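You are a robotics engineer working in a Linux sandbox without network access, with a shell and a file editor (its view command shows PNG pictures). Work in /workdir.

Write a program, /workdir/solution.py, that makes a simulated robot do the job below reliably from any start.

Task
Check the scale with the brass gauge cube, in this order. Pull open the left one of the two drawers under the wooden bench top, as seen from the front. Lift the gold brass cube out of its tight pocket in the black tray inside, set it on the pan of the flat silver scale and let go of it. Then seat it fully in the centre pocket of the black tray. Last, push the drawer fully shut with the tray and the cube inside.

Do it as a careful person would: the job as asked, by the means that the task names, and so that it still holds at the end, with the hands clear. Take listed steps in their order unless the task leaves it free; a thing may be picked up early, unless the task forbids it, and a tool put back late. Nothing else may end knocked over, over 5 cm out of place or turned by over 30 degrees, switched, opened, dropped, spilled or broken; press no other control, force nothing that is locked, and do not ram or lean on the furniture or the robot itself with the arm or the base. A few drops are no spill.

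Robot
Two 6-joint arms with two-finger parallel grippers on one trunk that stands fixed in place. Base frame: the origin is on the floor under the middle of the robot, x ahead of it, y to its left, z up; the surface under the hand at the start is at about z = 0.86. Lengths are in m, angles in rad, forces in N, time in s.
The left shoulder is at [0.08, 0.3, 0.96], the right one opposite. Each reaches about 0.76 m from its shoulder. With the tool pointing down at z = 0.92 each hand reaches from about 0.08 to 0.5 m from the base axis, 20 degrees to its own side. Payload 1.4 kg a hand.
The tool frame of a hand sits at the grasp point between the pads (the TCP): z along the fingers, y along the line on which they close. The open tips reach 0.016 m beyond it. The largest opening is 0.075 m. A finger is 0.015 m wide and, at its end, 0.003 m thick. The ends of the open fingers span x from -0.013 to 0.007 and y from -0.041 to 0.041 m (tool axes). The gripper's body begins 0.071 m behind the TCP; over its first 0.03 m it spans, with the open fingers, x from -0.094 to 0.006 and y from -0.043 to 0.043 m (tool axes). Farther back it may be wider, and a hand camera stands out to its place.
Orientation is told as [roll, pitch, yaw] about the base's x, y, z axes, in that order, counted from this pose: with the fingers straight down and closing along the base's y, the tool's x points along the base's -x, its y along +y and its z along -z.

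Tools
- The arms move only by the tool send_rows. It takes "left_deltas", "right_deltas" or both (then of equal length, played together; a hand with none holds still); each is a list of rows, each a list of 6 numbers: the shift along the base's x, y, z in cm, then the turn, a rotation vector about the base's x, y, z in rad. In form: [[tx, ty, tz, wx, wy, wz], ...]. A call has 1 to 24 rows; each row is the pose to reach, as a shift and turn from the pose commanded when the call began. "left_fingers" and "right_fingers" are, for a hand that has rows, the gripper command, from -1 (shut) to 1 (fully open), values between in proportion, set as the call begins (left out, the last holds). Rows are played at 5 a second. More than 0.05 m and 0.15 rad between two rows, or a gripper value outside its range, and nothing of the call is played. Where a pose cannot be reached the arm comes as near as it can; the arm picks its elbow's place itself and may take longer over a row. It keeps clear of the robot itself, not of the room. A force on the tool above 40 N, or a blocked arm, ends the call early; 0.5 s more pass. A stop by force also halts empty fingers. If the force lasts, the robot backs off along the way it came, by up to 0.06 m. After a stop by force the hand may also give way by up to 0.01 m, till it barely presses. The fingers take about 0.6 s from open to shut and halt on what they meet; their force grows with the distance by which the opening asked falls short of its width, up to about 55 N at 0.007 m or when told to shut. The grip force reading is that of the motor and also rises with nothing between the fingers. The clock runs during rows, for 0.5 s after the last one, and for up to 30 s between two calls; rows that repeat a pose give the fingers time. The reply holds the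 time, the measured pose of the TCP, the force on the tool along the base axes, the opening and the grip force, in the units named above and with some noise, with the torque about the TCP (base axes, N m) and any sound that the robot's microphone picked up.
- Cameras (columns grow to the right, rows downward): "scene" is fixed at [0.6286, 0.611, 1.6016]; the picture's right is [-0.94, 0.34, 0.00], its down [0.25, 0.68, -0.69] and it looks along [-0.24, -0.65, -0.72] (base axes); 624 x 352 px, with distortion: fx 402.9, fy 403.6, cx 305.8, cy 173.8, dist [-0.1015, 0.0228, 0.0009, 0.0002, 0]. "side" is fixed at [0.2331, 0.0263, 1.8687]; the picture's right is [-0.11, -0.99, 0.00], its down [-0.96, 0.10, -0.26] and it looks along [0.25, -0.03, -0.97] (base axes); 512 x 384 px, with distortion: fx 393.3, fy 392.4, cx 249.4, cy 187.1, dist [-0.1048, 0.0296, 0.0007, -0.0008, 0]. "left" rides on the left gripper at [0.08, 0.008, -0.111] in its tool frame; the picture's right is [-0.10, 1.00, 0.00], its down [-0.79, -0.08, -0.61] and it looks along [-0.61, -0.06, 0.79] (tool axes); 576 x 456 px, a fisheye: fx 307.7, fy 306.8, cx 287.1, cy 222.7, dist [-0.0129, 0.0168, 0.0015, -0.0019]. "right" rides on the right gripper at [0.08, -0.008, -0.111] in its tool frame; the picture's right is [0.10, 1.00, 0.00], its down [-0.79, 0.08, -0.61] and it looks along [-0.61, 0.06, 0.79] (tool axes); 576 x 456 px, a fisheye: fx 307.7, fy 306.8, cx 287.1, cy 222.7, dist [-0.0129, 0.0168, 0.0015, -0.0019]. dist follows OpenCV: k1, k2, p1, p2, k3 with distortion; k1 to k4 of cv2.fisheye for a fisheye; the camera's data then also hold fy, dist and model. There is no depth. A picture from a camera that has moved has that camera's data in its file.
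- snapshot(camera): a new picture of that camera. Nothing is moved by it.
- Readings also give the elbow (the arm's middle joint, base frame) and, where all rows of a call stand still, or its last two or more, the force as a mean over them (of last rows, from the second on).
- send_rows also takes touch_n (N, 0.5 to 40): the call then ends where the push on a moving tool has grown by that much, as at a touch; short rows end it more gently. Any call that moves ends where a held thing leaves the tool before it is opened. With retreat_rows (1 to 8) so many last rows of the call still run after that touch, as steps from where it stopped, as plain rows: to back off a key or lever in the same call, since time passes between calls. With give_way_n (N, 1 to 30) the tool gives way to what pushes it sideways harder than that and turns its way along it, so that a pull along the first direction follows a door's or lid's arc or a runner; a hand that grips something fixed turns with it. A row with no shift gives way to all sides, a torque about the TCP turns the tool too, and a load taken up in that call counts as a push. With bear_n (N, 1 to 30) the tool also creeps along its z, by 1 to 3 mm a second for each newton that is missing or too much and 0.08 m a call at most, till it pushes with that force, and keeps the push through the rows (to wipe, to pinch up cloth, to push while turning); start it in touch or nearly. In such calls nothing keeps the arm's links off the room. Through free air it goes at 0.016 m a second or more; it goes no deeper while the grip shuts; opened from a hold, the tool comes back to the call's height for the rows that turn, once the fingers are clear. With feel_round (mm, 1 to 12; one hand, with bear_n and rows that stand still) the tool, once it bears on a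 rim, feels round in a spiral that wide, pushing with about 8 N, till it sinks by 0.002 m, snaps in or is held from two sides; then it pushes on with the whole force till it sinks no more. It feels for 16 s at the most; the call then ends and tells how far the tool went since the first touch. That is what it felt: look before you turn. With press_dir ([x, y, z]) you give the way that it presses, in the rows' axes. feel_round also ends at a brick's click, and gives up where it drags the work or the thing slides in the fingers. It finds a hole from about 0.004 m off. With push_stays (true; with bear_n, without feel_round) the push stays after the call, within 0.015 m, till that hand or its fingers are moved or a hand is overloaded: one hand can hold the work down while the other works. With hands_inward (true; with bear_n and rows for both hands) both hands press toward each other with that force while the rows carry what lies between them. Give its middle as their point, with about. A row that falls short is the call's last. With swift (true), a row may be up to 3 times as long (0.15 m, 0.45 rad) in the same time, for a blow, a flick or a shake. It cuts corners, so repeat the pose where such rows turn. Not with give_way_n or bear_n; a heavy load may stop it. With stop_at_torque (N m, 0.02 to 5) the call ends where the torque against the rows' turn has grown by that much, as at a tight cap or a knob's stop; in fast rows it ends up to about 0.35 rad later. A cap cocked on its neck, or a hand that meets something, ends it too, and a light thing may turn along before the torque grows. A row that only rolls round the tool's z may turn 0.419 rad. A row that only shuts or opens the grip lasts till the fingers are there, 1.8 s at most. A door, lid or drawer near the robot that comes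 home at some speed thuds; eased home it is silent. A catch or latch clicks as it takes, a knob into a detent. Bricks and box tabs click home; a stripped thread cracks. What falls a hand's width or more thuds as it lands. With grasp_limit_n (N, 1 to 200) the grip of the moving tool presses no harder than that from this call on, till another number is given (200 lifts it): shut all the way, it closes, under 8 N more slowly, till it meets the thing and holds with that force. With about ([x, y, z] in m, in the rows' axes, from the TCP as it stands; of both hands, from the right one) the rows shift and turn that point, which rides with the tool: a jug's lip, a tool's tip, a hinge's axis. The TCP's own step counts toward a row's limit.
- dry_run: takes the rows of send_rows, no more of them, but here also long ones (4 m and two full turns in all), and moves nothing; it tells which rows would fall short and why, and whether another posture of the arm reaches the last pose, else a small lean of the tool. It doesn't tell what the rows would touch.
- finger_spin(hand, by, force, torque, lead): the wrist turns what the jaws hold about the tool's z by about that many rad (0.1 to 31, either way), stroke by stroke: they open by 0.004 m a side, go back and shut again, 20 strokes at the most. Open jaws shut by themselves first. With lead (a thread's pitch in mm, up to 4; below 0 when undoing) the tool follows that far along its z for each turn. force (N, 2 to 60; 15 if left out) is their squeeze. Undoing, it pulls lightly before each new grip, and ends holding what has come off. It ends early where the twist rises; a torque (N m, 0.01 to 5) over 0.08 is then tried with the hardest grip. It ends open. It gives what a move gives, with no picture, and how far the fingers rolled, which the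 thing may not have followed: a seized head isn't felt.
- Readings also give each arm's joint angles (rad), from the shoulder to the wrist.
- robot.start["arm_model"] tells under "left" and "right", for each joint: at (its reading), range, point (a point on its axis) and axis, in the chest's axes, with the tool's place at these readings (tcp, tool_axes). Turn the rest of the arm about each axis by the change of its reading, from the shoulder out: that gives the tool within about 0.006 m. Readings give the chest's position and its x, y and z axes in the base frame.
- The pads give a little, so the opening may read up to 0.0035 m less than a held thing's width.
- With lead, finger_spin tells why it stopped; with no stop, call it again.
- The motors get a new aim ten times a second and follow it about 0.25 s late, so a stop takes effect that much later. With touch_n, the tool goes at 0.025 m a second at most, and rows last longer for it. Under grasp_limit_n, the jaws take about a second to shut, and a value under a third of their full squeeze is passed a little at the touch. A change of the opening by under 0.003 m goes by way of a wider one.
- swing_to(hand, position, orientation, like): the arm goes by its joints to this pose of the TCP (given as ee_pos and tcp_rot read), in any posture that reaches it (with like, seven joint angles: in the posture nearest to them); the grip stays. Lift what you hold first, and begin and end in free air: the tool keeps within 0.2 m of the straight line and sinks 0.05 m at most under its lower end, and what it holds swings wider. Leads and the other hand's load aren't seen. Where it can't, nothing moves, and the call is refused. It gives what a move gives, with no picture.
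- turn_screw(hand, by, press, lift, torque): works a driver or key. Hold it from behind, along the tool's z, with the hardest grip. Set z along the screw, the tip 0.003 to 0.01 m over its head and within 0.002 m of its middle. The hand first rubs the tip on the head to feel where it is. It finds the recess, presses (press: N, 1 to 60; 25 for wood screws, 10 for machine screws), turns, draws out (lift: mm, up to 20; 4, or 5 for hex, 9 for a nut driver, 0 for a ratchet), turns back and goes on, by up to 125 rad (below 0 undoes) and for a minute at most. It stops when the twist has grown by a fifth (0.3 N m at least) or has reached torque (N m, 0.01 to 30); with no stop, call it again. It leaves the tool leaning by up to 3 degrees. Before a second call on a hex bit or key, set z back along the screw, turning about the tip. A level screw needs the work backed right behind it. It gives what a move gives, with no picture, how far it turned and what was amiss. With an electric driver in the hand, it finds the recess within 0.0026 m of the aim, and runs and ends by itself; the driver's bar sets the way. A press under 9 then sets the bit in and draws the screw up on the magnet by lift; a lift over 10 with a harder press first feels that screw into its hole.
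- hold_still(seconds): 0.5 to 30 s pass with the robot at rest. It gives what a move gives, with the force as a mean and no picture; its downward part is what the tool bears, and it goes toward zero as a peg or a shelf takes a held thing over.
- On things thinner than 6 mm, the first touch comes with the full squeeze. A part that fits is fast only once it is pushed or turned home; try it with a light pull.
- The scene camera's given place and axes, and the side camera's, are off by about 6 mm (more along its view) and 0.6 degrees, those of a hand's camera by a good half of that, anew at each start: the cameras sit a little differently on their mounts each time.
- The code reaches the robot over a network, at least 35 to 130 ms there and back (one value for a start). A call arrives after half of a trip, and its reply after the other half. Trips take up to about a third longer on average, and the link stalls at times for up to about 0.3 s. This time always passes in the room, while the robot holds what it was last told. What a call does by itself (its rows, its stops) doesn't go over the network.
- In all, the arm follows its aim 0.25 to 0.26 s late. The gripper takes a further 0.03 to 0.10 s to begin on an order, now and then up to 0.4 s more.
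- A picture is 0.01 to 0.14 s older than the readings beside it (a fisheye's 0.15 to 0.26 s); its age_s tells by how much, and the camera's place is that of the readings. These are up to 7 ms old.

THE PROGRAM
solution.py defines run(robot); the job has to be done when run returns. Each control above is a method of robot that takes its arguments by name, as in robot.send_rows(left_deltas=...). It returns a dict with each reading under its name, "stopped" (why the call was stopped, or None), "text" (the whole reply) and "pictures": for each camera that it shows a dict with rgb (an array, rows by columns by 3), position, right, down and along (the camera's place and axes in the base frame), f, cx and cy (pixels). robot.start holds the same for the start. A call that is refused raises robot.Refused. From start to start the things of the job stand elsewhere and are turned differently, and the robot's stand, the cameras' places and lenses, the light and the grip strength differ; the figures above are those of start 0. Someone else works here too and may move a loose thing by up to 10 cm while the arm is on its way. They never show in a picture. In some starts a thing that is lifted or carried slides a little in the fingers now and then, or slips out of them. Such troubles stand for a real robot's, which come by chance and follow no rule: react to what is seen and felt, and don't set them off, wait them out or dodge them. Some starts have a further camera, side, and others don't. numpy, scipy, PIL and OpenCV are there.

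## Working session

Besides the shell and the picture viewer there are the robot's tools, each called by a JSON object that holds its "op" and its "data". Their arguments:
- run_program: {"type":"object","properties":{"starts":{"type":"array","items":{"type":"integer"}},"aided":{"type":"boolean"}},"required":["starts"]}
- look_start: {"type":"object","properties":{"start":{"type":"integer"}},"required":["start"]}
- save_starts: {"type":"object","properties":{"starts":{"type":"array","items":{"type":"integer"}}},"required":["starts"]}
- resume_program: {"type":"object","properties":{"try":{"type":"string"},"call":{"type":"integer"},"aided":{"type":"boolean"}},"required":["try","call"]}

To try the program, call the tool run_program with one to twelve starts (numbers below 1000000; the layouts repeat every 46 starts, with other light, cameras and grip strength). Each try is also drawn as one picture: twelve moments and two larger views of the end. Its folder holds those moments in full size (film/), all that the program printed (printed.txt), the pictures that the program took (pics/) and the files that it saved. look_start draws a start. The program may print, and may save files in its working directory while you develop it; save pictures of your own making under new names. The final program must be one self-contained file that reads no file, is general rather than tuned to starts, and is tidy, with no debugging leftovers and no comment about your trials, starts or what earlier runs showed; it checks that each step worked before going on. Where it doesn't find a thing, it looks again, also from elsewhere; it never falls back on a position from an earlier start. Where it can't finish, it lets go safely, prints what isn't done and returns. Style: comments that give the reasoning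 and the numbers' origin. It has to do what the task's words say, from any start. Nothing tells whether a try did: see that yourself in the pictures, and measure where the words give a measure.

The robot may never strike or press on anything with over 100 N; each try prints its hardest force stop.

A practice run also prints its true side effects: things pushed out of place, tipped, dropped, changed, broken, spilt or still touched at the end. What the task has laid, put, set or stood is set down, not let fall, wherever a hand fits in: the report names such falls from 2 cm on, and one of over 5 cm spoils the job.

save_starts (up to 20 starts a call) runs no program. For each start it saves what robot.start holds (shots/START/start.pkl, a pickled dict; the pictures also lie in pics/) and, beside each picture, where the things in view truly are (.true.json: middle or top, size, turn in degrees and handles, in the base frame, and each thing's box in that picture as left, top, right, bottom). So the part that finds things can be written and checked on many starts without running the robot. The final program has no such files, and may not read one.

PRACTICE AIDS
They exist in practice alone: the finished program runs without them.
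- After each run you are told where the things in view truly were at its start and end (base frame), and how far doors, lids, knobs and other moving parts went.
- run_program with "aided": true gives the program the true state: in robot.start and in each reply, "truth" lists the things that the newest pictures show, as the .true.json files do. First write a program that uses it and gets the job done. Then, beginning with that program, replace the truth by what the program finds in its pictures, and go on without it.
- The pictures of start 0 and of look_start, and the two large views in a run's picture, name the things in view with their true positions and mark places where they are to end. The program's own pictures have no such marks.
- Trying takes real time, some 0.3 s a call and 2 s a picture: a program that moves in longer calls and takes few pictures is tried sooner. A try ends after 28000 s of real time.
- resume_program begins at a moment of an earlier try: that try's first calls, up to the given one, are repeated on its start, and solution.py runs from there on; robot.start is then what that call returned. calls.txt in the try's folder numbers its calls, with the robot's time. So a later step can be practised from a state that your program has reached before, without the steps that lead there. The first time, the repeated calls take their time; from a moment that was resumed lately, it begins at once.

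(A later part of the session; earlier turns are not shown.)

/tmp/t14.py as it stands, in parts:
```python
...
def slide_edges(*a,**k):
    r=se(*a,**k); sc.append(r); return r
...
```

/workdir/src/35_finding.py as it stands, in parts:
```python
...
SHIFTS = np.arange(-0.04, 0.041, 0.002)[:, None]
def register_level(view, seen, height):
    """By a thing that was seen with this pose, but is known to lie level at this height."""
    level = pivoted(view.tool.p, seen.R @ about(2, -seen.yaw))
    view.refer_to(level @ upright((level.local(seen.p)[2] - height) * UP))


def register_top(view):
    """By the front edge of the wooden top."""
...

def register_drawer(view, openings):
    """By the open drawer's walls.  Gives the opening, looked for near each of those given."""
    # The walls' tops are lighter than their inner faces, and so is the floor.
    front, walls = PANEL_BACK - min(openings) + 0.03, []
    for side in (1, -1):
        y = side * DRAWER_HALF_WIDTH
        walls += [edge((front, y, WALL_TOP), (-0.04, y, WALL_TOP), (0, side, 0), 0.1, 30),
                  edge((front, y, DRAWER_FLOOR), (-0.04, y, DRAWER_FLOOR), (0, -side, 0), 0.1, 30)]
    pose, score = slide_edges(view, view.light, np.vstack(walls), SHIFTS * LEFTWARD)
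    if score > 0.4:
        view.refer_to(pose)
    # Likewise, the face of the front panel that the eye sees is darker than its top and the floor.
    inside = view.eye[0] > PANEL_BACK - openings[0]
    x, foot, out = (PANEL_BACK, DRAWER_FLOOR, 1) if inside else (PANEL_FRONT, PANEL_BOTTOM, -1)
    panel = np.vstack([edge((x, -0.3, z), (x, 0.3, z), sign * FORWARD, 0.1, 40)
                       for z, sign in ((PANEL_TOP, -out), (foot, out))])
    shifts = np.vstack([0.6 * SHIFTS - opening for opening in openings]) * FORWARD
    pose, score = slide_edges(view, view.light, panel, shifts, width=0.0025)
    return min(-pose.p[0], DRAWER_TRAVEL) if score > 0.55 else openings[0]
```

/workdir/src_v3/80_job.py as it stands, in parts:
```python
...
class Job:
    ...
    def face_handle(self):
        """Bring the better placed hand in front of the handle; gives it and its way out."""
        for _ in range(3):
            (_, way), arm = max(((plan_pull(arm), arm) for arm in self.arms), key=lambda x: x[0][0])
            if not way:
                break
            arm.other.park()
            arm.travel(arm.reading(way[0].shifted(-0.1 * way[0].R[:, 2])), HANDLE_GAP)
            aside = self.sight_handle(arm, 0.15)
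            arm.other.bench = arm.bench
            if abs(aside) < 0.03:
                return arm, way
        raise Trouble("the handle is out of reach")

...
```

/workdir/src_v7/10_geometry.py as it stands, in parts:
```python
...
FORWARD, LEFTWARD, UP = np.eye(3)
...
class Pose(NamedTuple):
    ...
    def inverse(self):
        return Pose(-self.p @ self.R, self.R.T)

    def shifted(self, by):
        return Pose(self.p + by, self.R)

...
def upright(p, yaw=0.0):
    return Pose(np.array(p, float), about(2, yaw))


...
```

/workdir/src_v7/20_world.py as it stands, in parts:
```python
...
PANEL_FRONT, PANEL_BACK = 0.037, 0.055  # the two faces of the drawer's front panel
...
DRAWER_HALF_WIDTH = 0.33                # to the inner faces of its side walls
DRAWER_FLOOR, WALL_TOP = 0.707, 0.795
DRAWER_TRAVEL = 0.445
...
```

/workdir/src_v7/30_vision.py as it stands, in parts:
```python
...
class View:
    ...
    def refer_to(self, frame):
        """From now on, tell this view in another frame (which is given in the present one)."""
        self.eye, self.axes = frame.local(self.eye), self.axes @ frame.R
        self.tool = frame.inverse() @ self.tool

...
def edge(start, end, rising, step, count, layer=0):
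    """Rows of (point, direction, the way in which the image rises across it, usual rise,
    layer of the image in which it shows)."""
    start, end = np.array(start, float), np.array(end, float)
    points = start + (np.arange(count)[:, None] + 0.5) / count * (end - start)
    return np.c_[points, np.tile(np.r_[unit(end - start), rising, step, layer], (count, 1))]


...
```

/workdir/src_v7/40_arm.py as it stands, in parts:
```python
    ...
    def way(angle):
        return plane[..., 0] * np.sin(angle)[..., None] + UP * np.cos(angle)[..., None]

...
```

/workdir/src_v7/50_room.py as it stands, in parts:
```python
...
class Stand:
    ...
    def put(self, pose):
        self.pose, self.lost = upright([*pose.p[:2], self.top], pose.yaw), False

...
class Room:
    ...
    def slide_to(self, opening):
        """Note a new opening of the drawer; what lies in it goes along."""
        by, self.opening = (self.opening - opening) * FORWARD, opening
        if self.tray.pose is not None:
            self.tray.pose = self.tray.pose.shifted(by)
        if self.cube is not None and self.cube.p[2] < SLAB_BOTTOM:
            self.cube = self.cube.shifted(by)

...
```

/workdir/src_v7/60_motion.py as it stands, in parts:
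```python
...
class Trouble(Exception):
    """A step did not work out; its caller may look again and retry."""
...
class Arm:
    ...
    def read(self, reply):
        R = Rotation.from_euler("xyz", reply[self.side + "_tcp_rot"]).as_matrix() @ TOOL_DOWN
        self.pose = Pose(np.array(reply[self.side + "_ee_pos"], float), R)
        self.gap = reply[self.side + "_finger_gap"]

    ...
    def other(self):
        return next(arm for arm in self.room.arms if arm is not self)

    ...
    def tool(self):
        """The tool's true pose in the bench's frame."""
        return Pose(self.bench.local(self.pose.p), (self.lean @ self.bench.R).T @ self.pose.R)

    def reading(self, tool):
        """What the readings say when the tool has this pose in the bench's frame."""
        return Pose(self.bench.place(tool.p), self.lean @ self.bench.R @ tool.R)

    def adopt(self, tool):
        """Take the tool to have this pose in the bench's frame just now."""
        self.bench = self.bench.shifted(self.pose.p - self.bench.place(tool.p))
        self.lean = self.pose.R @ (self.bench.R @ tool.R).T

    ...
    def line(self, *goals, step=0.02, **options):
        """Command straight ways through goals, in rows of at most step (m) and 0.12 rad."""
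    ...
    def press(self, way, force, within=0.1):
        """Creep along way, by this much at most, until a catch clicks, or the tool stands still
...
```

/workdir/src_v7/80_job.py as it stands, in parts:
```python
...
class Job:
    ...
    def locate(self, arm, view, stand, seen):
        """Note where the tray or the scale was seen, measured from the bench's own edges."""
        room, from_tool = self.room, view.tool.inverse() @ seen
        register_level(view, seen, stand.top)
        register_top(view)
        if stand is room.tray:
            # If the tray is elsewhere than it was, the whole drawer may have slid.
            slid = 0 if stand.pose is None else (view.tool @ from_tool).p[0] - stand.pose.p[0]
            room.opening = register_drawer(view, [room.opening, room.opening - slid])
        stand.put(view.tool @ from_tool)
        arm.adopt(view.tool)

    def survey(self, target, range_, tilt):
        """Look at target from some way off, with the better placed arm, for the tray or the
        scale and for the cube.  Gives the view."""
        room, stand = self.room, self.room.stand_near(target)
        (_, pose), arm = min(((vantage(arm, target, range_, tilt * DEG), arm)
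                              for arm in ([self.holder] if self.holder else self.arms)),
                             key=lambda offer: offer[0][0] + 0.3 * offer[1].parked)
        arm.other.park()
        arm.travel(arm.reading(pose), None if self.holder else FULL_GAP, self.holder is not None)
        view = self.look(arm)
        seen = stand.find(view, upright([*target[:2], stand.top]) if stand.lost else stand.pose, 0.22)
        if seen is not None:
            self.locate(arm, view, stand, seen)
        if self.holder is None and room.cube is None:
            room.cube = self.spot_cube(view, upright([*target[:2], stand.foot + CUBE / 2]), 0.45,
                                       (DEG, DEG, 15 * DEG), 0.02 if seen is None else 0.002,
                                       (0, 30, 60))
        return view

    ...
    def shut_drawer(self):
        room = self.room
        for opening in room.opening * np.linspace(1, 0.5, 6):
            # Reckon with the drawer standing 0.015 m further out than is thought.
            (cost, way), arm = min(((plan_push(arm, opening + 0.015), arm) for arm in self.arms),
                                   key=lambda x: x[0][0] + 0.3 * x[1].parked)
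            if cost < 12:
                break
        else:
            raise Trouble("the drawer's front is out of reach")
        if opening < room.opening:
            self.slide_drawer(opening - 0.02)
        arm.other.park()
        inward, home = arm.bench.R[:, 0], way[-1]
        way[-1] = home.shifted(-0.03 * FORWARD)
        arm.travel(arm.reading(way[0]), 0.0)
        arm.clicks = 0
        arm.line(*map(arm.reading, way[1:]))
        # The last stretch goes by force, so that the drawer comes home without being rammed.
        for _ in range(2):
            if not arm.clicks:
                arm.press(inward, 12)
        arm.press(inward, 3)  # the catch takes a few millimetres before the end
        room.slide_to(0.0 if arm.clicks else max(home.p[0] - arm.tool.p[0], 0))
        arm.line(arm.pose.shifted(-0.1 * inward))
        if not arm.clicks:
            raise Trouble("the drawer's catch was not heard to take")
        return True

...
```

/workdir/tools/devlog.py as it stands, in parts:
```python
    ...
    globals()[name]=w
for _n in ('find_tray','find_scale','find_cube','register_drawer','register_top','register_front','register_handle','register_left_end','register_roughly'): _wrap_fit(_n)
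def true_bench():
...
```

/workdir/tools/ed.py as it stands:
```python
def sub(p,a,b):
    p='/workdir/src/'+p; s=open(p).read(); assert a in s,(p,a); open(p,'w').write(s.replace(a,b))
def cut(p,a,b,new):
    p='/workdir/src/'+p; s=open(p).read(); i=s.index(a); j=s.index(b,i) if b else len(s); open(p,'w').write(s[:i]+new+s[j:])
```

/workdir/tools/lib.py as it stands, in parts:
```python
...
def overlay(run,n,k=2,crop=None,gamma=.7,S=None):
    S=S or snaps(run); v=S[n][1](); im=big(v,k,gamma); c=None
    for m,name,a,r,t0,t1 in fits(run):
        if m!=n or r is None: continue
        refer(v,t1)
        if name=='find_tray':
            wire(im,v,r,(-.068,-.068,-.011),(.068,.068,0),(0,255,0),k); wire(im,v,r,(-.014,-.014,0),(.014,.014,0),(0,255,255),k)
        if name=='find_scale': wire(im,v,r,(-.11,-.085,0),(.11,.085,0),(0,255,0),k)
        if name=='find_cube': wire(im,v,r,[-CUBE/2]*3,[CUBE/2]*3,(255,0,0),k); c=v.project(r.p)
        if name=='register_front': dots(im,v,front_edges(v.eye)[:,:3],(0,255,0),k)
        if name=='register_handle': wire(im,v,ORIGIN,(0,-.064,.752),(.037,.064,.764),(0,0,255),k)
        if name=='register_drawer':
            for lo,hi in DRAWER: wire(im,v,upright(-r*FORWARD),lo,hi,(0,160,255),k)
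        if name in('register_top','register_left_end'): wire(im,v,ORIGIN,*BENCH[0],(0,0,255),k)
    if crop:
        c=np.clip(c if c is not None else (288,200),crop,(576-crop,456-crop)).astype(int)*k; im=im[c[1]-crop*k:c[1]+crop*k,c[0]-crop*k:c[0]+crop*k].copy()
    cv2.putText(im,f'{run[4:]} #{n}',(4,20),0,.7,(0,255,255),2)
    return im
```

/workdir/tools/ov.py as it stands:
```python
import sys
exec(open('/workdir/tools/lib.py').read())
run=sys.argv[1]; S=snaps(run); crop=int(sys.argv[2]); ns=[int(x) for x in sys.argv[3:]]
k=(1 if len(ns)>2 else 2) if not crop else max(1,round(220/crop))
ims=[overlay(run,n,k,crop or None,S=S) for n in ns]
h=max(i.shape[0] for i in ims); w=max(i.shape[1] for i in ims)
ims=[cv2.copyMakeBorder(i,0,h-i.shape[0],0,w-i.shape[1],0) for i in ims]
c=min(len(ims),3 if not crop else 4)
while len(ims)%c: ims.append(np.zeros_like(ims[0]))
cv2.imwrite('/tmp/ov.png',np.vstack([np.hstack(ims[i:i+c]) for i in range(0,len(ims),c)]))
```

```bash
cd /workdir; cat > /tmp/e.py <<'E'
exec(open('tools/ed.py').read())
cut('35_finding.py','def register_drawer',None,'''def register_walls(view, opening):
    """By the open drawer's side walls, whose inner faces are darker than their tops and the floor."""
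    front, walls = PANEL_BACK - opening + 0.03, []
    for side in (1, -1):
        y = side * DRAWER_HALF_WIDTH
        walls += [edge((front, y, WALL_TOP), (-0.04, y, WALL_TOP), (0, side, 0), 0.1, 30),
                  edge((front, y, DRAWER_FLOOR), (-0.04, y, DRAWER_FLOOR), (0, -side, 0), 0.1, 30)]
    pose, score = slide_edges(view, view.light, np.vstack(walls), SHIFTS * LEFTWARD)
    if score > 0.4:
        view.refer_to(pose)
''')
cut('80_job.py','        room, from_tool = self.room, view.tool.inverse() @ seen','        stand.put(view.tool','''        from_tool = view.tool.inverse() @ seen
        register_level(view, seen, stand.top)
        register_top(view)
        if stand is self.room.tray:
            register_walls(view, self.room.opening)
''')
sub('80_job.py','''        seen = stand.find(view, upright([*target[:2], stand.top]) if stand.lost else stand.pose, 0.22)
''','''        guess, seen = upright([*target[:2], stand.top]) if stand.lost else stand.pose, None
        if np.linalg.norm(guess.p - target) < 0.13:  # at the picture's rim it is a poor reference
            seen = stand.find(view, guess, 0.22)
''')
sub('80_job.py','''        arm.clicks = 0
        arm.line(*map(arm.reading, way[1:]))
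''','''        if not arm.line(arm.reading(way[1]), step=0.01):
            room.slide_to(min(room.opening + 0.03, DRAWER_TRAVEL))
            raise Trouble("the hand was stopped as it came down in front of the drawer")
        arm.clicks = 0
        arm.line(*map(arm.reading, way[2:]))
''')
E
python /tmp/e.py; sed -i "s/'register_drawer'/'register_walls'/" tools/devlog.py; sed -i "s/if name=='register_drawer':/if name=='register_drawer_':/" tools/lib.py; sh build.sh; awk '/^#22 /,/^#47 /' runs/027_start15/log.txt | cut -c1-200 | head -40; tail -12 runs/027_start15/log.txt | cut -c1-260
```

```text
#22 snap left survey<find_missing TRUE cube rel [-41.7 -41.7  12. ] yaw 0.0 tilt 0
   survey opening 0.42 true 0.4274 tray (array([ -66.5, -147.7]), 0) scale [ 126.7 -177.5] ['err [-2.  8. -8.] yaw 0.5 lean [-1.1 -3.1 -1.4]']
   grip cost 15.2 right heading -3 tilt 44 opening 0.420
   grip cost 15.2 right heading -3 tilt 44 opening 0.420
   grip cost 5.6 right heading -3 tilt 40 opening 0.443
   grip cost 58.4 right heading -3 tilt 52 opening 0.370
   grip cost 2445.5 right heading -3 tilt 60 opening 0.320
#23 t=52.6 l travel<park<slide_drawer n=17 d=[-375.8  432.8  105.1] p=[0.2437, 0.4407, 1.1028] F=[0.2, -1.5, -1.1] gap=0.0749/0.1  
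#24 t=56.7 r travel<slide_drawer<make_room n=12 d=[  79.5  346.3 -267. ] p=[0.3205, -0.093, 0.8362] F=[-3.3, -4.5, 0.8] gap=0.0751/0.2  
#25 t=58.7 r settle<slide_drawer<make_room n=7 d=[ -1.   -0.7 -61.2] p=[0.3214, -0.0917, 0.8078] F=[-2.9, -5.7, 22.1] gap=0.0742/0.1  
#26 t=59.5 r settle<slide_drawer<make_room n=1 d=[-0.4 -0.6 -8.7] p=[0.3214, -0.0915, 0.8071] F=[-4.6, -9.9, 28.1] gap=0.0742/0.0  
#27 t=60.2 r settle<slide_drawer<make_room n=1 d=[ 0.1 -0.1  0. ] p=[0.3209, -0.0912, 0.8073] F=[-5.6, -9.6, 26.5] gap=0.0742/0.1  
#28 t=64.8 r grip<slide_drawer<make_room n=8 d=[0. 0. 0.] p=[0.3445, -0.0663, 0.8079] F=[-1.2, -3.0, 22.1] gap=0.0001/40.3  
#29 t=66.7 r grip<slide_drawer<make_room n=4 d=[0. 0. 0.] p=[0.3215, -0.0903, 0.808] F=[-3.0, -7.9, 27.2] gap=0.0739/0.1  
#30 t=67.9 r slide_drawer<make_room<pick n=3 d=[ 0.  0. 60.] p=[0.3124, -0.0975, 0.8166] F=[-0.6, -0.9, -3.8] gap=0.0748/0.0  
PRINT Setback: the fingers missed the drawer's rim.
#31 t=70.2 r grip<get_clear n=4 d=[0. 0. 0.] p=[0.3151, -0.0966, 0.8197] F=[-0.4, -0.6, -1.4] gap=0.0461/0.2  
#32 t=71.8 r withdraw<get_clear n=5 d=[ 0.1  1.7 50. ] p=[0.317, -0.0961, 0.8679] F=[0.8, 0.0, -2.0] gap=0.0461/0.0  
#33 t=73.2 r travel<survey<find_missing n=4 d=[145.1  57.5  24.1] p=[0.4646, -0.0364, 0.9006] F=[-7.9, -5.6, -2.2] gap=0.075/0.0  
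#34 snap right survey<find_missing TRUE cube rel [-41.7 -41.7  12. ] yaw 0.0 tilt 0
   spot [-41.9 -42.8  12.7] yaw 1.4 lean [-0.4 -0. ]
   survey opening 0.42 true 0.4278 tray (array([ -66.8, -145.2]), 0) scale [ 126.7 -177.5] ['err [-3.  1. -0.] yaw 0.5 lean [ 2.  -0.1 -1. ]']
   grip cost 15.6 right heading 1 tilt 48 opening 0.420
   grip cost 15.6 right heading 1 tilt 48 opening 0.420
   grip cost 6.7 right heading 1 tilt 44 opening 0.443
   grip cost 61.8 right heading 1 tilt 48 opening 0.370
   grip cost 2456.1 right heading 1 tilt 60 opening 0.320
#35 t=81.2 r travel<slide_drawer<make_room n=9 d=[-147.2   -1.2  -63.9] p=[0.3166, -0.0379, 0.831] F=[4.5, 3.1, -0.8] gap=0.075/0.1  
#36 t=82.9 r settle<slide_drawer<make_room n=6 d=[ -0.5   0.7 -55.8] p=[0.3186, -0.034, 0.7826] F=[0.1, -0.5, 1.5] gap=0.075/0.1  
#37 t=83.7 r settle<slide_drawer<make_room n=1 d=[-2.5 -3.2 -7.4] p=[0.3149, -0.038, 0.7748] F=[0.9, 0.1, 2.1] gap=0.075/0.0  
#38 t=88.6 r grip<slide_drawer<make_room n=8 d=[0. 0. 0.] p=[0.3184, -0.0351, 0.7732] F=[0.1, -0.1, 0.4] gap=0.0045/31.2  
#39 t=89.6 r haul<slide_drawer<make_room n=2 d=[-16.1  15.8   0. ] p=[0.3114, -0.0268, 0.7739] F=[3.8, 0.5, 1.9] gap=0.0043/30.3  
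#40 t=90.4 r haul<slide_drawer<make_room n=1 d=[-9.1  7.5 -0.7] p=[0.3047, -0.02, 0.7741] F=[8.6, 2.9, 1.2] gap=0.0043/31.4  
#41 t=91.2 r haul<slide_drawer<make_room n=1 d=[11.6 -2.6  0. ] p=[0.3059, -0.0216, 0.7733] F=[-2.7, -1.6, 2.1] gap=0.0042/30.3  
#42 t=93.2 r grip<slide_drawer<make_room n=4 d=[0. 0. 0.] p=[0.3015, -0.0199, 0.7721] F=[-0.1, -1.0, 0.7] gap=0.075/0.0  
#43 t=94.3 r slide_drawer<make_room<pick n=3 d=[ 0.  0. 60.] p=[0.2986, -0.0232, 0.8237] F=[4.1, 2.0, -1.9] gap=0.075/0.0  
#44 t=98.9 r travel<park<survey n=14 d=[ -59.7 -421.1  270.6] p=[0.2417, -0.4395, 1.0979] F=[1.5, 2.2, -1.0] gap=0.075/0.0  
#45 t=102.1 l travel<survey<find_missing n=13 d=[ 249.4 -311.7 -142.4] p=[0.489, 0.1287, 0.9602] F=[-5.5, 2.6, 0.1] gap=0.0749/0.0  
#46 snap left survey<find_missing<make_room TRUE cube rel [-41.7 -41.7  12. ] yaw 0.0 tilt 0
   spot [-41.2 -43.7  11.8] yaw -3.8 lean [-0.2  0.2]
#129 t=222.7 r withdraw<seat<set_down n=7 d=[-19.6 -13.1  55.2] p=[0.549, -0.0287, 0.8609] F=[4.4, 2.8, -2.5] gap=0.046/0.0  
PRINT Done: seat the cube in the centre pocket.
#130 t=228.3 r travel<park<shut_drawer n=18 d=[-307.3 -414.   222.9] p=[0.239, -0.4425, 1.0867] F=[-1.2, -2.5, -2.8] gap=0.046/0.0  
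#131 t=234.8 l travel<shut_drawer n=24 d=[  50.  -264.5 -233.1] p=[0.2911, 0.1747, 0.8686] F=[1.9, 0.6, 2.9] gap=0.0/14.1  
#132 t=240.4 l shut_drawer n=24 d=[ 248.4 -244.1  -77. ] p=[0.5323, -0.06, 0.7788] F=[-4.3, 3.2, 5.0] gap=0.0/14.0  
#133 t=242.3 l shut_drawer n=7 d=[ 65.3 -64.2  -4.8] p=[0.6014, -0.1283, 0.7769] F=[-9.7, 7.6, 4.9] gap=0.0/14.1  
#134 t=244.1 l press<shut_drawer n=6 d=[0. 0. 0.] p=[0.6187, -0.1459, 0.7843] F=[-5.0, 4.4, 3.3] gap=0.0/14.1  
#135 t=245.3 l press<shut_drawer n=6 d=[0. 0. 0.] p=[0.626, -0.1491, 0.7935] F=[-0.5, 0.2, 0.3] gap=0.0/0.0 stopped in row 4 (left hand): the force on the tool passed its limit at 44 N (the readings are from after the stop); the commanded pose is now the measu
#136 t=246.6 l press<shut_drawer n=6 d=[0. 0. 0.] p=[0.626, -0.1492, 0.7934] F=[-1.5, 0.2, 0.1] gap=0.0/0.4 stopped in row 4 (left hand): the force on the tool passed its limit at 40 N (the readings are from after the stop); the commanded pose is now the measu
#137 t=248.2 l shut_drawer n=5 d=[-71.3  70.1   0. ] p=[0.5524, -0.0789, 0.7825] F=[4.4, -4.5, -6.7] gap=0.0/0.1  
PRINT Done: shut the drawer.
#138 t=253.3 l travel<park<let_go n=23 d=[-314.7  519.1  306.6] p=[0.2429, 0.4416, 1.1008] F=[2.0, 1.0, 3.7] gap=0.0/0.0  
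```

```bash
cd /workdir; python tools/ov.py 027_start15 0 6 8 11; grep -h "   handle err" runs/02[3-7]_*/log.txt | awk '{print}' | sed 's/yaw.*//' | tr -s ' ' | sort | uniq -c | sort -k1 -n | awk '{$1="";$2="";$3=""; printf "%s;", $0}'
```

```text
   [ -0. 21. -27.];   [ -1. -10. -4.];   [ -4. 17. -26.];   [ -6. 10. -10.];   [ -7. -13. 2.];   [ -7. -14. 1.];   [ -7. -17. 2.];   [ 1. 39. -13.];   [ 10. -10. -13.];   [ 10. -7. -14.];   [ 10. -9. -13.];   [ 10. 22. -17.];   [ 10. 36. -10.];   [ 11. -6. -13.];   [ 13. 20. -10.];   [ 14. 17. -11.];   [ 2. 39. -13.];   [ 2. 41. -13.];   [ 2. 42. -13.];   [ 3. 0. -21.];   [ 3. 16. -8.];   [ 3. 23. -30.];   [ 4. 15. -7.];   [ 4. 41. -13.];   [ 4. 42. -12.];   [ 8. 34. -16.];   [ 8. 36. -8.];   [ 8. 46. -20.];   [ 9. 6. -26.];   [-0. -4. -7.];   [-0. -5. -1.];   [-0. -6. -8.];   [-0. -6. 13.];   [-1. -4. -2.];   [-1. -7. -2.];   [-1. -8. -3.];   [-1. 12. -3.];   [-1. 12. 9.];   [-1. 15. 9.];   [-17. -6. 11.];   [-2. -8. -8.];   [-2. -8. -9.];   [-2. -9. -4.];   [-2. 10. -2.];   [-2. 10. 4.];   [-2. 12. 2.];   [-2. 12. 4.];   [-2. 15. -4.];   [-2. 15. 10.];   [-2. 16. 4.];   [-20. -6. 12.];   [-21. -6. 12.];   [-3. 15. -9.];   [-4. 12. -2.];   [-4. 9. -2.];   [-5. 10. 6.];   [-6. 6. 8.];   [-6. 6. 9.];   [-7. 11. -2.];   [-7. 11. -6.];   [-7. 7. 5.];   [-7. 8. 4.];   [-8. 14. -1.];   [-9. -4. 2.];   [13. 22. -9.];   [14. 24. -9.];   [-8. -5. 1.];
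```

View /tmp/ov.png

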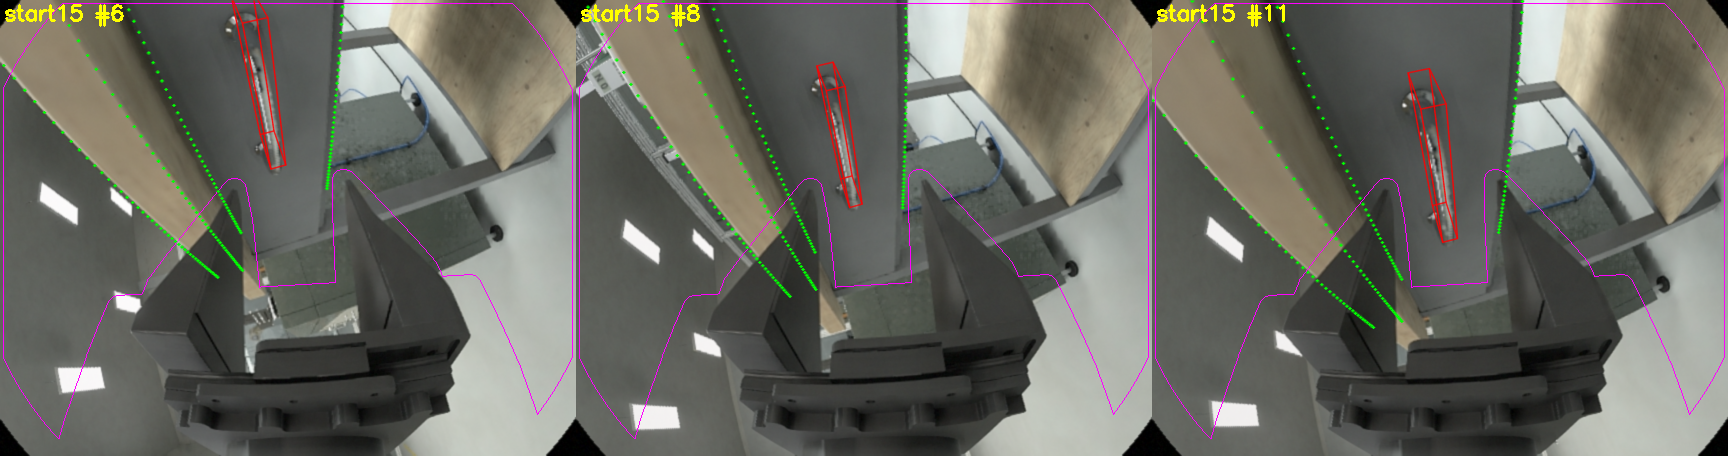

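```bash
cd /workdir; for r in runs/027_* runs/025_start23 runs/024_start{10,14,2,20}; do echo $r; grep -B1 "press<shut" $r/log.txt | sed 's/n=[0-9]* d=\[[^]]*\]//; s/(the readings.*stop)//; s/the commanded.*measured one//; s/gap=[^ ]*//' | sed -E "s/\['stopped[^']*'/[/" | cut -c1-190; done
```

```text
runs/027_start1
#184 t=301.6 r shut_drawer  p=[0.6607, -0.2642, 0.7529] F=[-6.8, -1.1, 4.1]   
#185 t=303.4 r press<shut_drawer  p=[0.6807, -0.2647, 0.7529] F=[-6.6, -0.9, 4.0]   
#186 t=305.4 r press<shut_drawer  p=[0.7041, -0.2596, 0.7662] F=[-22.4, -1.3, 9.4]   ['heard: click']
#187 t=307.2 r press<shut_drawer  p=[0.7039, -0.2595, 0.7667] F=[-10.6, 1.0, 4.3]   
runs/027_start15
#133 t=242.3 l shut_drawer  p=[0.6014, -0.1283, 0.7769] F=[-9.7, 7.6, 4.9]   
#134 t=244.1 l press<shut_drawer  p=[0.6187, -0.1459, 0.7843] F=[-5.0, 4.4, 3.3]   
#135 t=245.3 l press<shut_drawer  p=[0.626, -0.1491, 0.7935] F=[-0.5, 0.2, 0.3]  stopped in row 4 (left hand): the force on the tool passed its limit at 44 N ; ']
#136 t=246.6 l press<shut_drawer  p=[0.626, -0.1492, 0.7934] F=[-1.5, 0.2, 0.1]  stopped in row 4 (left hand): the force on the tool passed its limit at 40 N ; ']
runs/027_start16
#206 t=367.1 l shut_drawer  p=[0.6042, 0.4904, 0.7763] F=[-7.2, -2.7, 4.3]   
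#207 t=368.8 l press<shut_drawer  p=[0.6229, 0.4907, 0.776] F=[-7.8, -1.7, 2.3]   
#208 t=370.6 l press<shut_drawer  p=[0.6485, 0.492, 0.7841] F=[-7.1, -3.3, 2.0]   ['heard: click']
#209 t=372.3 l press<shut_drawer  p=[0.6523, 0.4938, 0.7809] F=[-8.3, -2.6, 2.8]   
#210 t=374.1 l press<shut_drawer  p=[0.653, 0.4942, 0.7807] F=[-13.9, -3.2, 4.6]   
runs/027_start19
#299 t=501.0 r shut_drawer  p=[0.6244, -0.3053, 0.7814] F=[-8.4, 0.0, 6.9]   
#300 t=502.9 r press<shut_drawer  p=[0.6455, -0.3072, 0.7935] F=[-19.2, -0.1, 9.5]   ['heard: click']
#301 t=504.7 r press<shut_drawer  p=[0.6454, -0.3073, 0.7938] F=[-10.2, -0.8, 4.4]   
runs/027_start27
#105 t=182.4 l shut_drawer  p=[0.5815, -0.0617, 0.7663] F=[-5.4, 4.8, 3.6]   
#106 t=184.2 l press<shut_drawer  p=[0.5956, -0.0754, 0.7662] F=[-10.9, 6.7, 5.7]   
#107 t=186.1 l press<shut_drawer  p=[0.6159, -0.0945, 0.7819] F=[-12.6, 8.5, 6.5]   ['heard: click']
#108 t=187.9 l press<shut_drawer  p=[0.616, -0.0943, 0.7824] F=[-5.8, 4.9, 3.0]   
runs/027_start29
#282 t=467.2 r shut_drawer  p=[0.5467, -0.1613, 0.7611] F=[-3.3, 2.2, 1.0]   
#283 t=469.0 r press<shut_drawer  p=[0.5576, -0.171, 0.7619] F=[-2.3, 3.6, -0.7]   
#284 t=470.8 r press<shut_drawer  p=[0.5695, -0.1827, 0.7619] F=[-8.5, -1.1, 2.0]   
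#285 t=472.5 r press<shut_drawer  p=[0.5856, -0.2006, 0.7662] F=[-8.2, -0.4, 3.2]   ['heard: click']
#286 t=474.3 r press<shut_drawer  p=[0.5856, -0.2006, 0.7662] F=[-8.4, -1.6, 2.6]   
runs/027_start6
#141 t=226.3 l shut_drawer  p=[0.6642, 0.3202, 0.7783] F=[-2.9, 1.0, 1.4]   
#142 t=228.0 l press<shut_drawer  p=[0.6897, 0.3242, 0.7866] F=[-2.4, 0.3, 2.1]   ['heard: click']
#143 t=229.8 l press<shut_drawer  p=[0.694, 0.3252, 0.7911] F=[-7.2, 0.7, 3.6]   
#144 t=231.6 l press<shut_drawer  p=[0.694, 0.3251, 0.7909] F=[-12.4, 1.2, 6.2]   
runs/027_start9
#132 t=208.9 l shut_drawer  p=[0.6176, -0.1013, 0.7811] F=[-11.6, 7.4, 6.6]   
#133 t=210.7 l press<shut_drawer  p=[0.6329, -0.1178, 0.7845] F=[-5.7, 5.3, 3.5]   
#134 t=212.4 l press<shut_drawer  p=[0.6407, -0.1256, 0.7978] F=[-13.4, 14.0, 5.0]   ['heard: click']
#135 t=214.2 l press<shut_drawer  p=[0.6408, -0.1255, 0.7983] F=[9.2, 0.5, -4.7]   
runs/025_start23
#155 t=252.6 l shut_drawer  p=[0.5425, -0.1056, 0.7682] F=[-5.5, 5.6, 4.2]   
#156 t=254.4 l press<shut_drawer  p=[0.5569, -0.1196, 0.7683] F=[-10.6, 9.0, 6.5]   
#157 t=256.2 l press<shut_drawer  p=[0.5742, -0.135, 0.7805] F=[-22.1, 19.3, 12.3]   ['heard: click']
#158 t=258.0 l press<shut_drawer  p=[0.5745, -0.1347, 0.7809] F=[-8.9, 10.1, 4.9]   
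runs/024_start10
#148 t=235.6 l shut_drawer  p=[0.6068, 0.3847, 0.7584] F=[-5.9, 0.7, 3.3]   
#149 t=237.3 l press<shut_drawer  p=[0.6261, 0.385, 0.7582] F=[-7.1, 0.5, 3.2]   
#150 t=239.1 l press<shut_drawer  p=[0.6519, 0.3852, 0.7642] F=[-4.1, -0.3, 3.0]   
#151 t=240.8 l press<shut_drawer  p=[0.6614, 0.3849, 0.7711] F=[-16.8, -1.4, 6.2]   ['heard: click']
#152 t=242.6 l press<shut_drawer  p=[0.6611, 0.3849, 0.7711] F=[-11.6, -0.2, 5.7]   
runs/024_start14
#147 t=229.5 l shut_drawer  p=[0.6117, -0.0329, 0.7752] F=[-8.0, 5.1, 4.6]   
#148 t=231.3 l press<shut_drawer  p=[0.626, -0.0468, 0.7752] F=[-10.1, 5.4, 4.0]   
#149 t=233.0 l press<shut_drawer  p=[0.6456, -0.0633, 0.7887] F=[-15.4, 10.1, 6.6]   ['heard: click']
#150 t=234.8 l press<shut_drawer  p=[0.6456, -0.0632, 0.7886] F=[-16.0, 8.9, 7.0]   
runs/024_start2
#229 t=327.9 r shut_drawer  p=[0.5566, -0.2359, 0.7859] F=[-7.0, 0.2, 3.8]   
#230 t=329.7 r press<shut_drawer  p=[0.566, -0.2453, 0.7862] F=[-7.3, 1.0, 2.8]   
#231 t=331.6 r press<shut_drawer  p=[0.5847, -0.2641, 0.7909] F=[-4.3, -0.6, 2.5]   ['heard: click']
#232 t=333.5 r press<shut_drawer  p=[0.5872, -0.2649, 0.7894] F=[-5.5, 0.0, 2.8]   
#233 t=335.3 r press<shut_drawer  p=[0.5875, -0.2651, 0.7893] F=[-7.9, 0.8, 2.9]   
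runs/024_start20
#157 t=235.7 r shut_drawer  p=[0.5839, -0.204, 0.7797] F=[-6.3, -0.9, 4.2]   
#158 t=237.5 r press<shut_drawer  p=[0.5919, -0.2121, 0.7803] F=[-9.1, -0.2, 2.8]   
#159 t=239.2 r press<shut_drawer  p=[0.6076, -0.2303, 0.7823] F=[-9.6, -0.8, 3.5]   ['heard: click']
#160 t=241.0 r press<shut_drawer  p=[0.6079, -0.2303, 0.7823] F=[-7.3, 1.1, 2.6]   
```

```bash
cd /workdir; cat > /tmp/e.py <<'E'
exec(open('tools/ed.py').read())
sub('80_job.py','''        for _ in range(2):
            if not arm.clicks:
                arm.press(inward, 12)
''','''        for _ in range(3):
            if not arm.clicks:
                arm.press(inward, 8)
''')
sub('80_job.py','''        stand.put(view.tool @ from_tool)
        arm.adopt(view.tool)
''','''        stand.put(view.tool @ from_tool)
        arm.adopt(view.tool)
        apart = arm.bench.p - arm.other.bench.p  # up to 0.012 m of it may be that arm's own error
        arm.other.bench = arm.other.bench.shifted(apart - np.clip(apart, -0.012, 0.012))
''')
sub('50_room.py','upright([*pose.p[:2], self.top], pose.yaw), False','upright([*pose.p[:2], self.top], pose.yaw), False')
E
python /tmp/e.py; sh build.sh
```

```text
(no output)
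```

{"op": "run_program", "data": {"starts": [8,12,13,17,21,22,24,25], "aided": true}}

```text
start 8: the program ran to its end; ended at 272 s after 153 calls; force stops 0; side effects: none; picture: runs/028_start8/film.png
truly, at the start (base frame, m): left inspection bench drawer middle [0.869, 0.034, 0.737], slid to 0.0 (shut 0.0, open 0.445); parts scale pan top [0.818, -0.15, 0.878], turned -90.0 degrees; parts scale tare button middle [0.714, -0.205, 0.879], slid to -0.0 (shut 0.0, open 0.002)
truly, at the end (base frame, m): left inspection bench drawer middle [0.869, 0.034, 0.737], slid to -0.0 (shut 0.0, open 0.445); brass cube middle [0.844, -0.057, 0.727], turned -180.0 degrees; parts scale pan top [0.818, -0.15, 0.878], turned -90.0 degrees; black sample tray middle centre pocket top [0.845, -0.056, 0.715], turned -90.0 degrees
truly, parts that move: left inspection bench drawer slides from 0 (shut) to 445 (open) mm: 0 at the start, 0 to 423.1 on the way, -0 at the end; parts scale tare button slides from 0 (shut) to 2 (open) mm: -0 at the start, -0 to -0 on the way, -0 at the end; press ram slides from 0 (shut) to 38 (open) mm: -0 at the start, -0 to -0 on the way, -0 at the end
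#101 Setback: the cube is not where it was.
#152 Done: shut the drawer.

start 12: the program ran to its end; ended at 223 s after 125 calls; force stops 2, the hardest at 40 N; side effects: none; picture: runs/028_start12/film.png
truly, at the start (base frame, m): left inspection bench drawer middle [0.851, -0.167, 0.737], slid to 0.0 (shut 0.0, open 0.445); parts scale pan top [0.684, -0.26, 0.878], turned -135.0 degrees; parts scale tare button middle [0.572, -0.226, 0.879], slid to -0.0 (shut 0.0, open 0.002); hand brush middle [0.318, -0.502, 0.899], turned -132.0 degrees; parts scale middle [0.672, -0.247, 0.869], turned -135.0 degrees; inspection card middle [0.537, -0.636, 0.86], turned -131.0 degrees; right inspection bench drawer middle [0.35, -0.667, 0.737], slid to 0.0 (shut 0.0, open 0.445)
truly, at the end (base frame, m): left inspection bench drawer middle [0.851, -0.167, 0.737], slid to -0.0 (shut 0.0, open 0.445); parts scale pan top [0.684, -0.26, 0.878], turned -135.0 degrees; hand brush middle [0.318, -0.502, 0.899], turned -132.0 degrees; inspection card middle [0.537, -0.636, 0.86], turned -131.0 degrees; right inspection bench drawer middle [0.35, -0.667, 0.737], slid to 0.0 (shut 0.0, open 0.445)
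truly, parts that move: left inspection bench drawer slides from 0 (shut) to 445 (open) mm: 0 at the start, 0 to 422.6 on the way, -0 at the end; parts scale tare button slides from 0 (shut) to 2 (open) mm: -0 at the start, -0 to -0 on the way, -0 at the end; right inspection bench drawer slides from 0 (shut) to 445 (open) mm: 0 at the start, 0 to 0 on the way, 0 at the end; press ram slides from 0 (shut) to 38 (open) mm: -0 at the start, -0 to -0 on the way, -0 at the end; press lever turns from 0 (shut) to 90 (open) degrees: -0 at the start, -0 to -0 on the way, -0 at the end
#124 Done: shut the drawer.

start 13: the program ran to its end; ended at 458 s after 261 calls; force stops 0; side effects: none; picture: runs/028_start13/film.png
truly, at the start (base frame, m): left inspection bench drawer middle [0.869, 0.034, 0.737], slid to 0.0 (shut 0.0, open 0.445); parts scale pan top [0.818, -0.15, 0.878], turned -90.0 degrees; parts scale tare button middle [0.714, -0.205, 0.879], slid to -0.0 (shut 0.0, open 0.002)
truly, at the end (base frame, m): left inspection bench drawer middle [0.869, 0.034, 0.737], slid to -0.0 (shut 0.0, open 0.445); brass cube middle [0.901, -0.114, 0.727], turned 0.0 degrees; parts scale pan top [0.818, -0.15, 0.878], turned -90.0 degrees
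truly, parts that move: left inspection bench drawer slides from 0 (shut) to 445 (open) mm: 0 at the start, 0 to 425.1 on the way, -0 at the end; parts scale tare button slides from 0 (shut) to 2 (open) mm: -0 at the start, -0 to -0 on the way, -0 at the end; press ram slides from 0 (shut) to 38 (open) mm: -0 at the start, -0 to -0 on the way, -0 at the end
#167 Setback: the tray has been moved.
#207 Setback: the cube is not where it was.
#260 Done: shut the drawer.

start 17: the program ran to its end; ended at 658 s after 376 calls; force stops 0; side effects: none; picture: runs/028_start17/film.png
truly, at the start (base frame, m): left inspection bench drawer middle [0.869, 0.034, 0.737], slid to 0.0 (shut 0.0, open 0.445); parts scale pan top [0.818, -0.15, 0.878], turned -90.0 degrees; parts scale tare button middle [0.714, -0.205, 0.879], slid to -0.0 (shut 0.0, open 0.002)
truly, at the end (base frame, m): left inspection bench drawer middle [0.869, 0.034, 0.737], slid to -0.0 (shut 0.0, open 0.445); parts scale pan top [0.818, -0.15, 0.878], turned -90.0 degrees
truly, parts that move: left inspection bench drawer slides from 0 (shut) to 445 (open) mm: 0 at the start, 0 to 423.9 on the way, -0 at the end; parts scale tare button slides from 0 (shut) to 2 (open) mm: -0 at the start, -0 to -0 on the way, -0 at the end; press ram slides from 0 (shut) to 38 (open) mm: -0 at the start, -0 to -0 on the way, -0 at the end
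#24 Setback: the tray has been moved.
#26 Setback: no grip on the cube is within reach.
#48 Setback: the fingers did not close squarely on the cube.
#146 Setback: the tray has been moved.
#375 Done: shut the drawer.

start 21: the program ran to its end; ended at 296 s after 193 calls; force stops 0; side effects: none; picture: runs/028_start21/film.png
truly, at the start (base frame, m): left inspection bench drawer middle [0.819, -0.016, 0.737], slid to 0.0 (shut 0.0, open 0.445); parts scale pan top [0.768, -0.2, 0.878], turned -90.0 degrees; parts scale tare button middle [0.664, -0.255, 0.879], slid to -0.0 (shut 0.0, open 0.002)
truly, at the end (base frame, m): left inspection bench drawer middle [0.819, -0.016, 0.737], slid to -0.0 (shut 0.0, open 0.445); parts scale pan top [0.768, -0.2, 0.878], turned -90.0 degrees
truly, parts that move: left inspection bench drawer slides from 0 (shut) to 445 (open) mm: 0 at the start, 0 to 370.1 on the way, -0 at the end; parts scale tare button slides from 0 (shut) to 2 (open) mm: -0 at the start, -0 to -0 on the way, -0 at the end; press ram slides from 0 (shut) to 38 (open) mm: -0 at the start, -0 to -0 on the way, -0 at the end; press lever turns from 0 (shut) to 90 (open) degrees: -0 at the start, -0 to -0 on the way, -0 at the end
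#192 Done: shut the drawer.

start 22: the program ran to its end; ended at 1166 s after 736 calls; force stops 0; side effects: none; picture: runs/028_start22/film.png
truly, at the start (base frame, m): left inspection bench drawer middle [0.869, 0.034, 0.737], slid to 0.0 (shut 0.0, open 0.445); parts scale pan top [0.818, -0.15, 0.878], turned -90.0 degrees; parts scale tare button middle [0.714, -0.205, 0.879], slid to -0.0 (shut 0.0, open 0.002)
truly, at the end (base frame, m): left inspection bench drawer middle [0.448, 0.034, 0.737], slid to 0.4219 (shut 0.0, open 0.445); brass cube middle [0.394, -0.055, 0.727], turned 180.0 degrees; parts scale pan top [0.818, -0.15, 0.878], turned -90.0 degrees; black sample tray middle centre pocket top [0.393, -0.056, 0.715], turned -90.0 degrees
truly, parts that move: left inspection bench drawer slides from 0 (shut) to 445 (open) mm: 0 at the start, 0 to 421.9 on the way, 421.9 at the end; parts scale tare button slides from 0 (shut) to 2 (open) mm: -0 at the start, -0 to -0 on the way, -0 at the end; press ram slides from 0 (shut) to 38 (open) mm: -0 at the start, -0 to -0 on the way, -0 at the end
#39 Setback: the cube has slipped out of the fingers.
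#44 Setback: the tray has been moved.
#97 Setback: the scale has been moved.
#470 Setback: the cube has slipped out of the fingers.
#490 Setback: the cube has slipped out of the fingers.
#735 Not done, since the cube has slipped out of the fingers: seat the cube in the centre pocket; shut the drawer.

start 24: the program ran to its end; ended at 263 s after 153 calls; force stops 0; side effects: none; picture: runs/028_start24/film.png
truly, at the start (base frame, m): left inspection bench drawer middle [0.851, -0.167, 0.737], slid to 0.0 (shut 0.0, open 0.445); parts scale pan top [0.684, -0.26, 0.878], turned -135.0 degrees; parts scale tare button middle [0.572, -0.226, 0.879], slid to -0.0 (shut 0.0, open 0.002); hand brush middle [0.318, -0.502, 0.899], turned -132.0 degrees; parts scale middle [0.672, -0.247, 0.869], turned -135.0 degrees; inspection card middle [0.537, -0.636, 0.86], turned -131.0 degrees; right inspection bench drawer middle [0.35, -0.667, 0.737], slid to 0.0 (shut 0.0, open 0.445)
truly, at the end (base frame, m): left inspection bench drawer middle [0.851, -0.167, 0.737], slid to -0.0 (shut 0.0, open 0.445); parts scale pan top [0.684, -0.26, 0.878], turned -135.0 degrees; hand brush middle [0.318, -0.502, 0.899], turned -132.0 degrees; inspection card middle [0.537, -0.636, 0.86], turned -131.0 degrees; parts scale tare button middle [0.572, -0.226, 0.879], slid to -0.0 (shut 0.0, open 0.002); right inspection bench drawer middle [0.35, -0.667, 0.737], slid to 0.0 (shut 0.0, open 0.445)
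truly, parts that move: left inspection bench drawer slides from 0 (shut) to 445 (open) mm: 0 at the start, 0 to 427.1 on the way, -0 at the end; parts scale tare button slides from 0 (shut) to 2 (open) mm: -0 at the start, -0 to -0 on the way, -0 at the end; right inspection bench drawer slides from 0 (shut) to 445 (open) mm: 0 at the start, 0 to 0 on the way, 0 at the end; press ram slides from 0 (shut) to 38 (open) mm: -0 at the start, -0 to -0 on the way, -0 at the end; press lever turns from 0 (shut) to 90 (open) degrees: -0 at the start, -0 to -0 on the way, -0 at the end
#152 Done: shut the drawer.

start 25: the program ran to its end; ended at 302 s after 166 calls; force stops 2, the hardest at 40 N; side effects: none; picture: runs/028_start25/film.png
truly, at the start (base frame, m): left inspection bench drawer middle [0.851, -0.167, 0.737], slid to 0.0 (shut 0.0, open 0.445); parts scale pan top [0.684, -0.26, 0.878], turned -135.0 degrees; parts scale tare button middle [0.572, -0.226, 0.879], slid to -0.0 (shut 0.0, open 0.002); hand brush middle [0.318, -0.502, 0.899], turned -132.0 degrees; parts scale middle [0.672, -0.247, 0.869], turned -135.0 degrees; inspection card middle [0.537, -0.636, 0.86], turned -131.0 degrees; right inspection bench drawer middle [0.35, -0.667, 0.737], slid to 0.0 (shut 0.0, open 0.445)
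truly, at the end (base frame, m): left inspection bench drawer middle [0.851, -0.167, 0.737], slid to -0.0 (shut 0.0, open 0.445); brass cube middle [0.793, -0.181, 0.727], turned -100.0 degrees; parts scale pan top [0.684, -0.26, 0.878], turned -135.0 degrees; black sample tray middle centre pocket top [0.793, -0.183, 0.715], turned -135.0 degrees; hand brush middle [0.318, -0.502, 0.899], turned -132.0 degrees; inspection card middle [0.537, -0.636, 0.86], turned -131.0 degrees; right inspection bench drawer middle [0.35, -0.667, 0.737], slid to 0.0 (shut 0.0, open 0.445)
truly, parts that move: left inspection bench drawer slides from 0 (shut) to 445 (open) mm: 0 at the start, 0 to 421.8 on the way, -0 at the end; parts scale tare button slides from 0 (shut) to 2 (open) mm: -0 at the start, -0 to -0 on the way, -0 at the end; right inspection bench drawer slides from 0 (shut) to 445 (open) mm: 0 at the start, 0 to 0 on the way, 0 at the end; press ram slides from 0 (shut) to 38 (open) mm: -0 at the start, -0 to -0 on the way, -0 at the end; press lever turns from 0 (shut) to 90 (open) degrees: -0 at the start, -0 to -0 on the way, -0 at the end
#65 Setback: the scale is not where it was.
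#88 Setback: the hand was stopped on its way with the cube.
#146 Setback: the left hand met nothing where it pressed.
#159 Setback: the left hand met nothing where it pressed.
#165 Done: shut the drawer.
```

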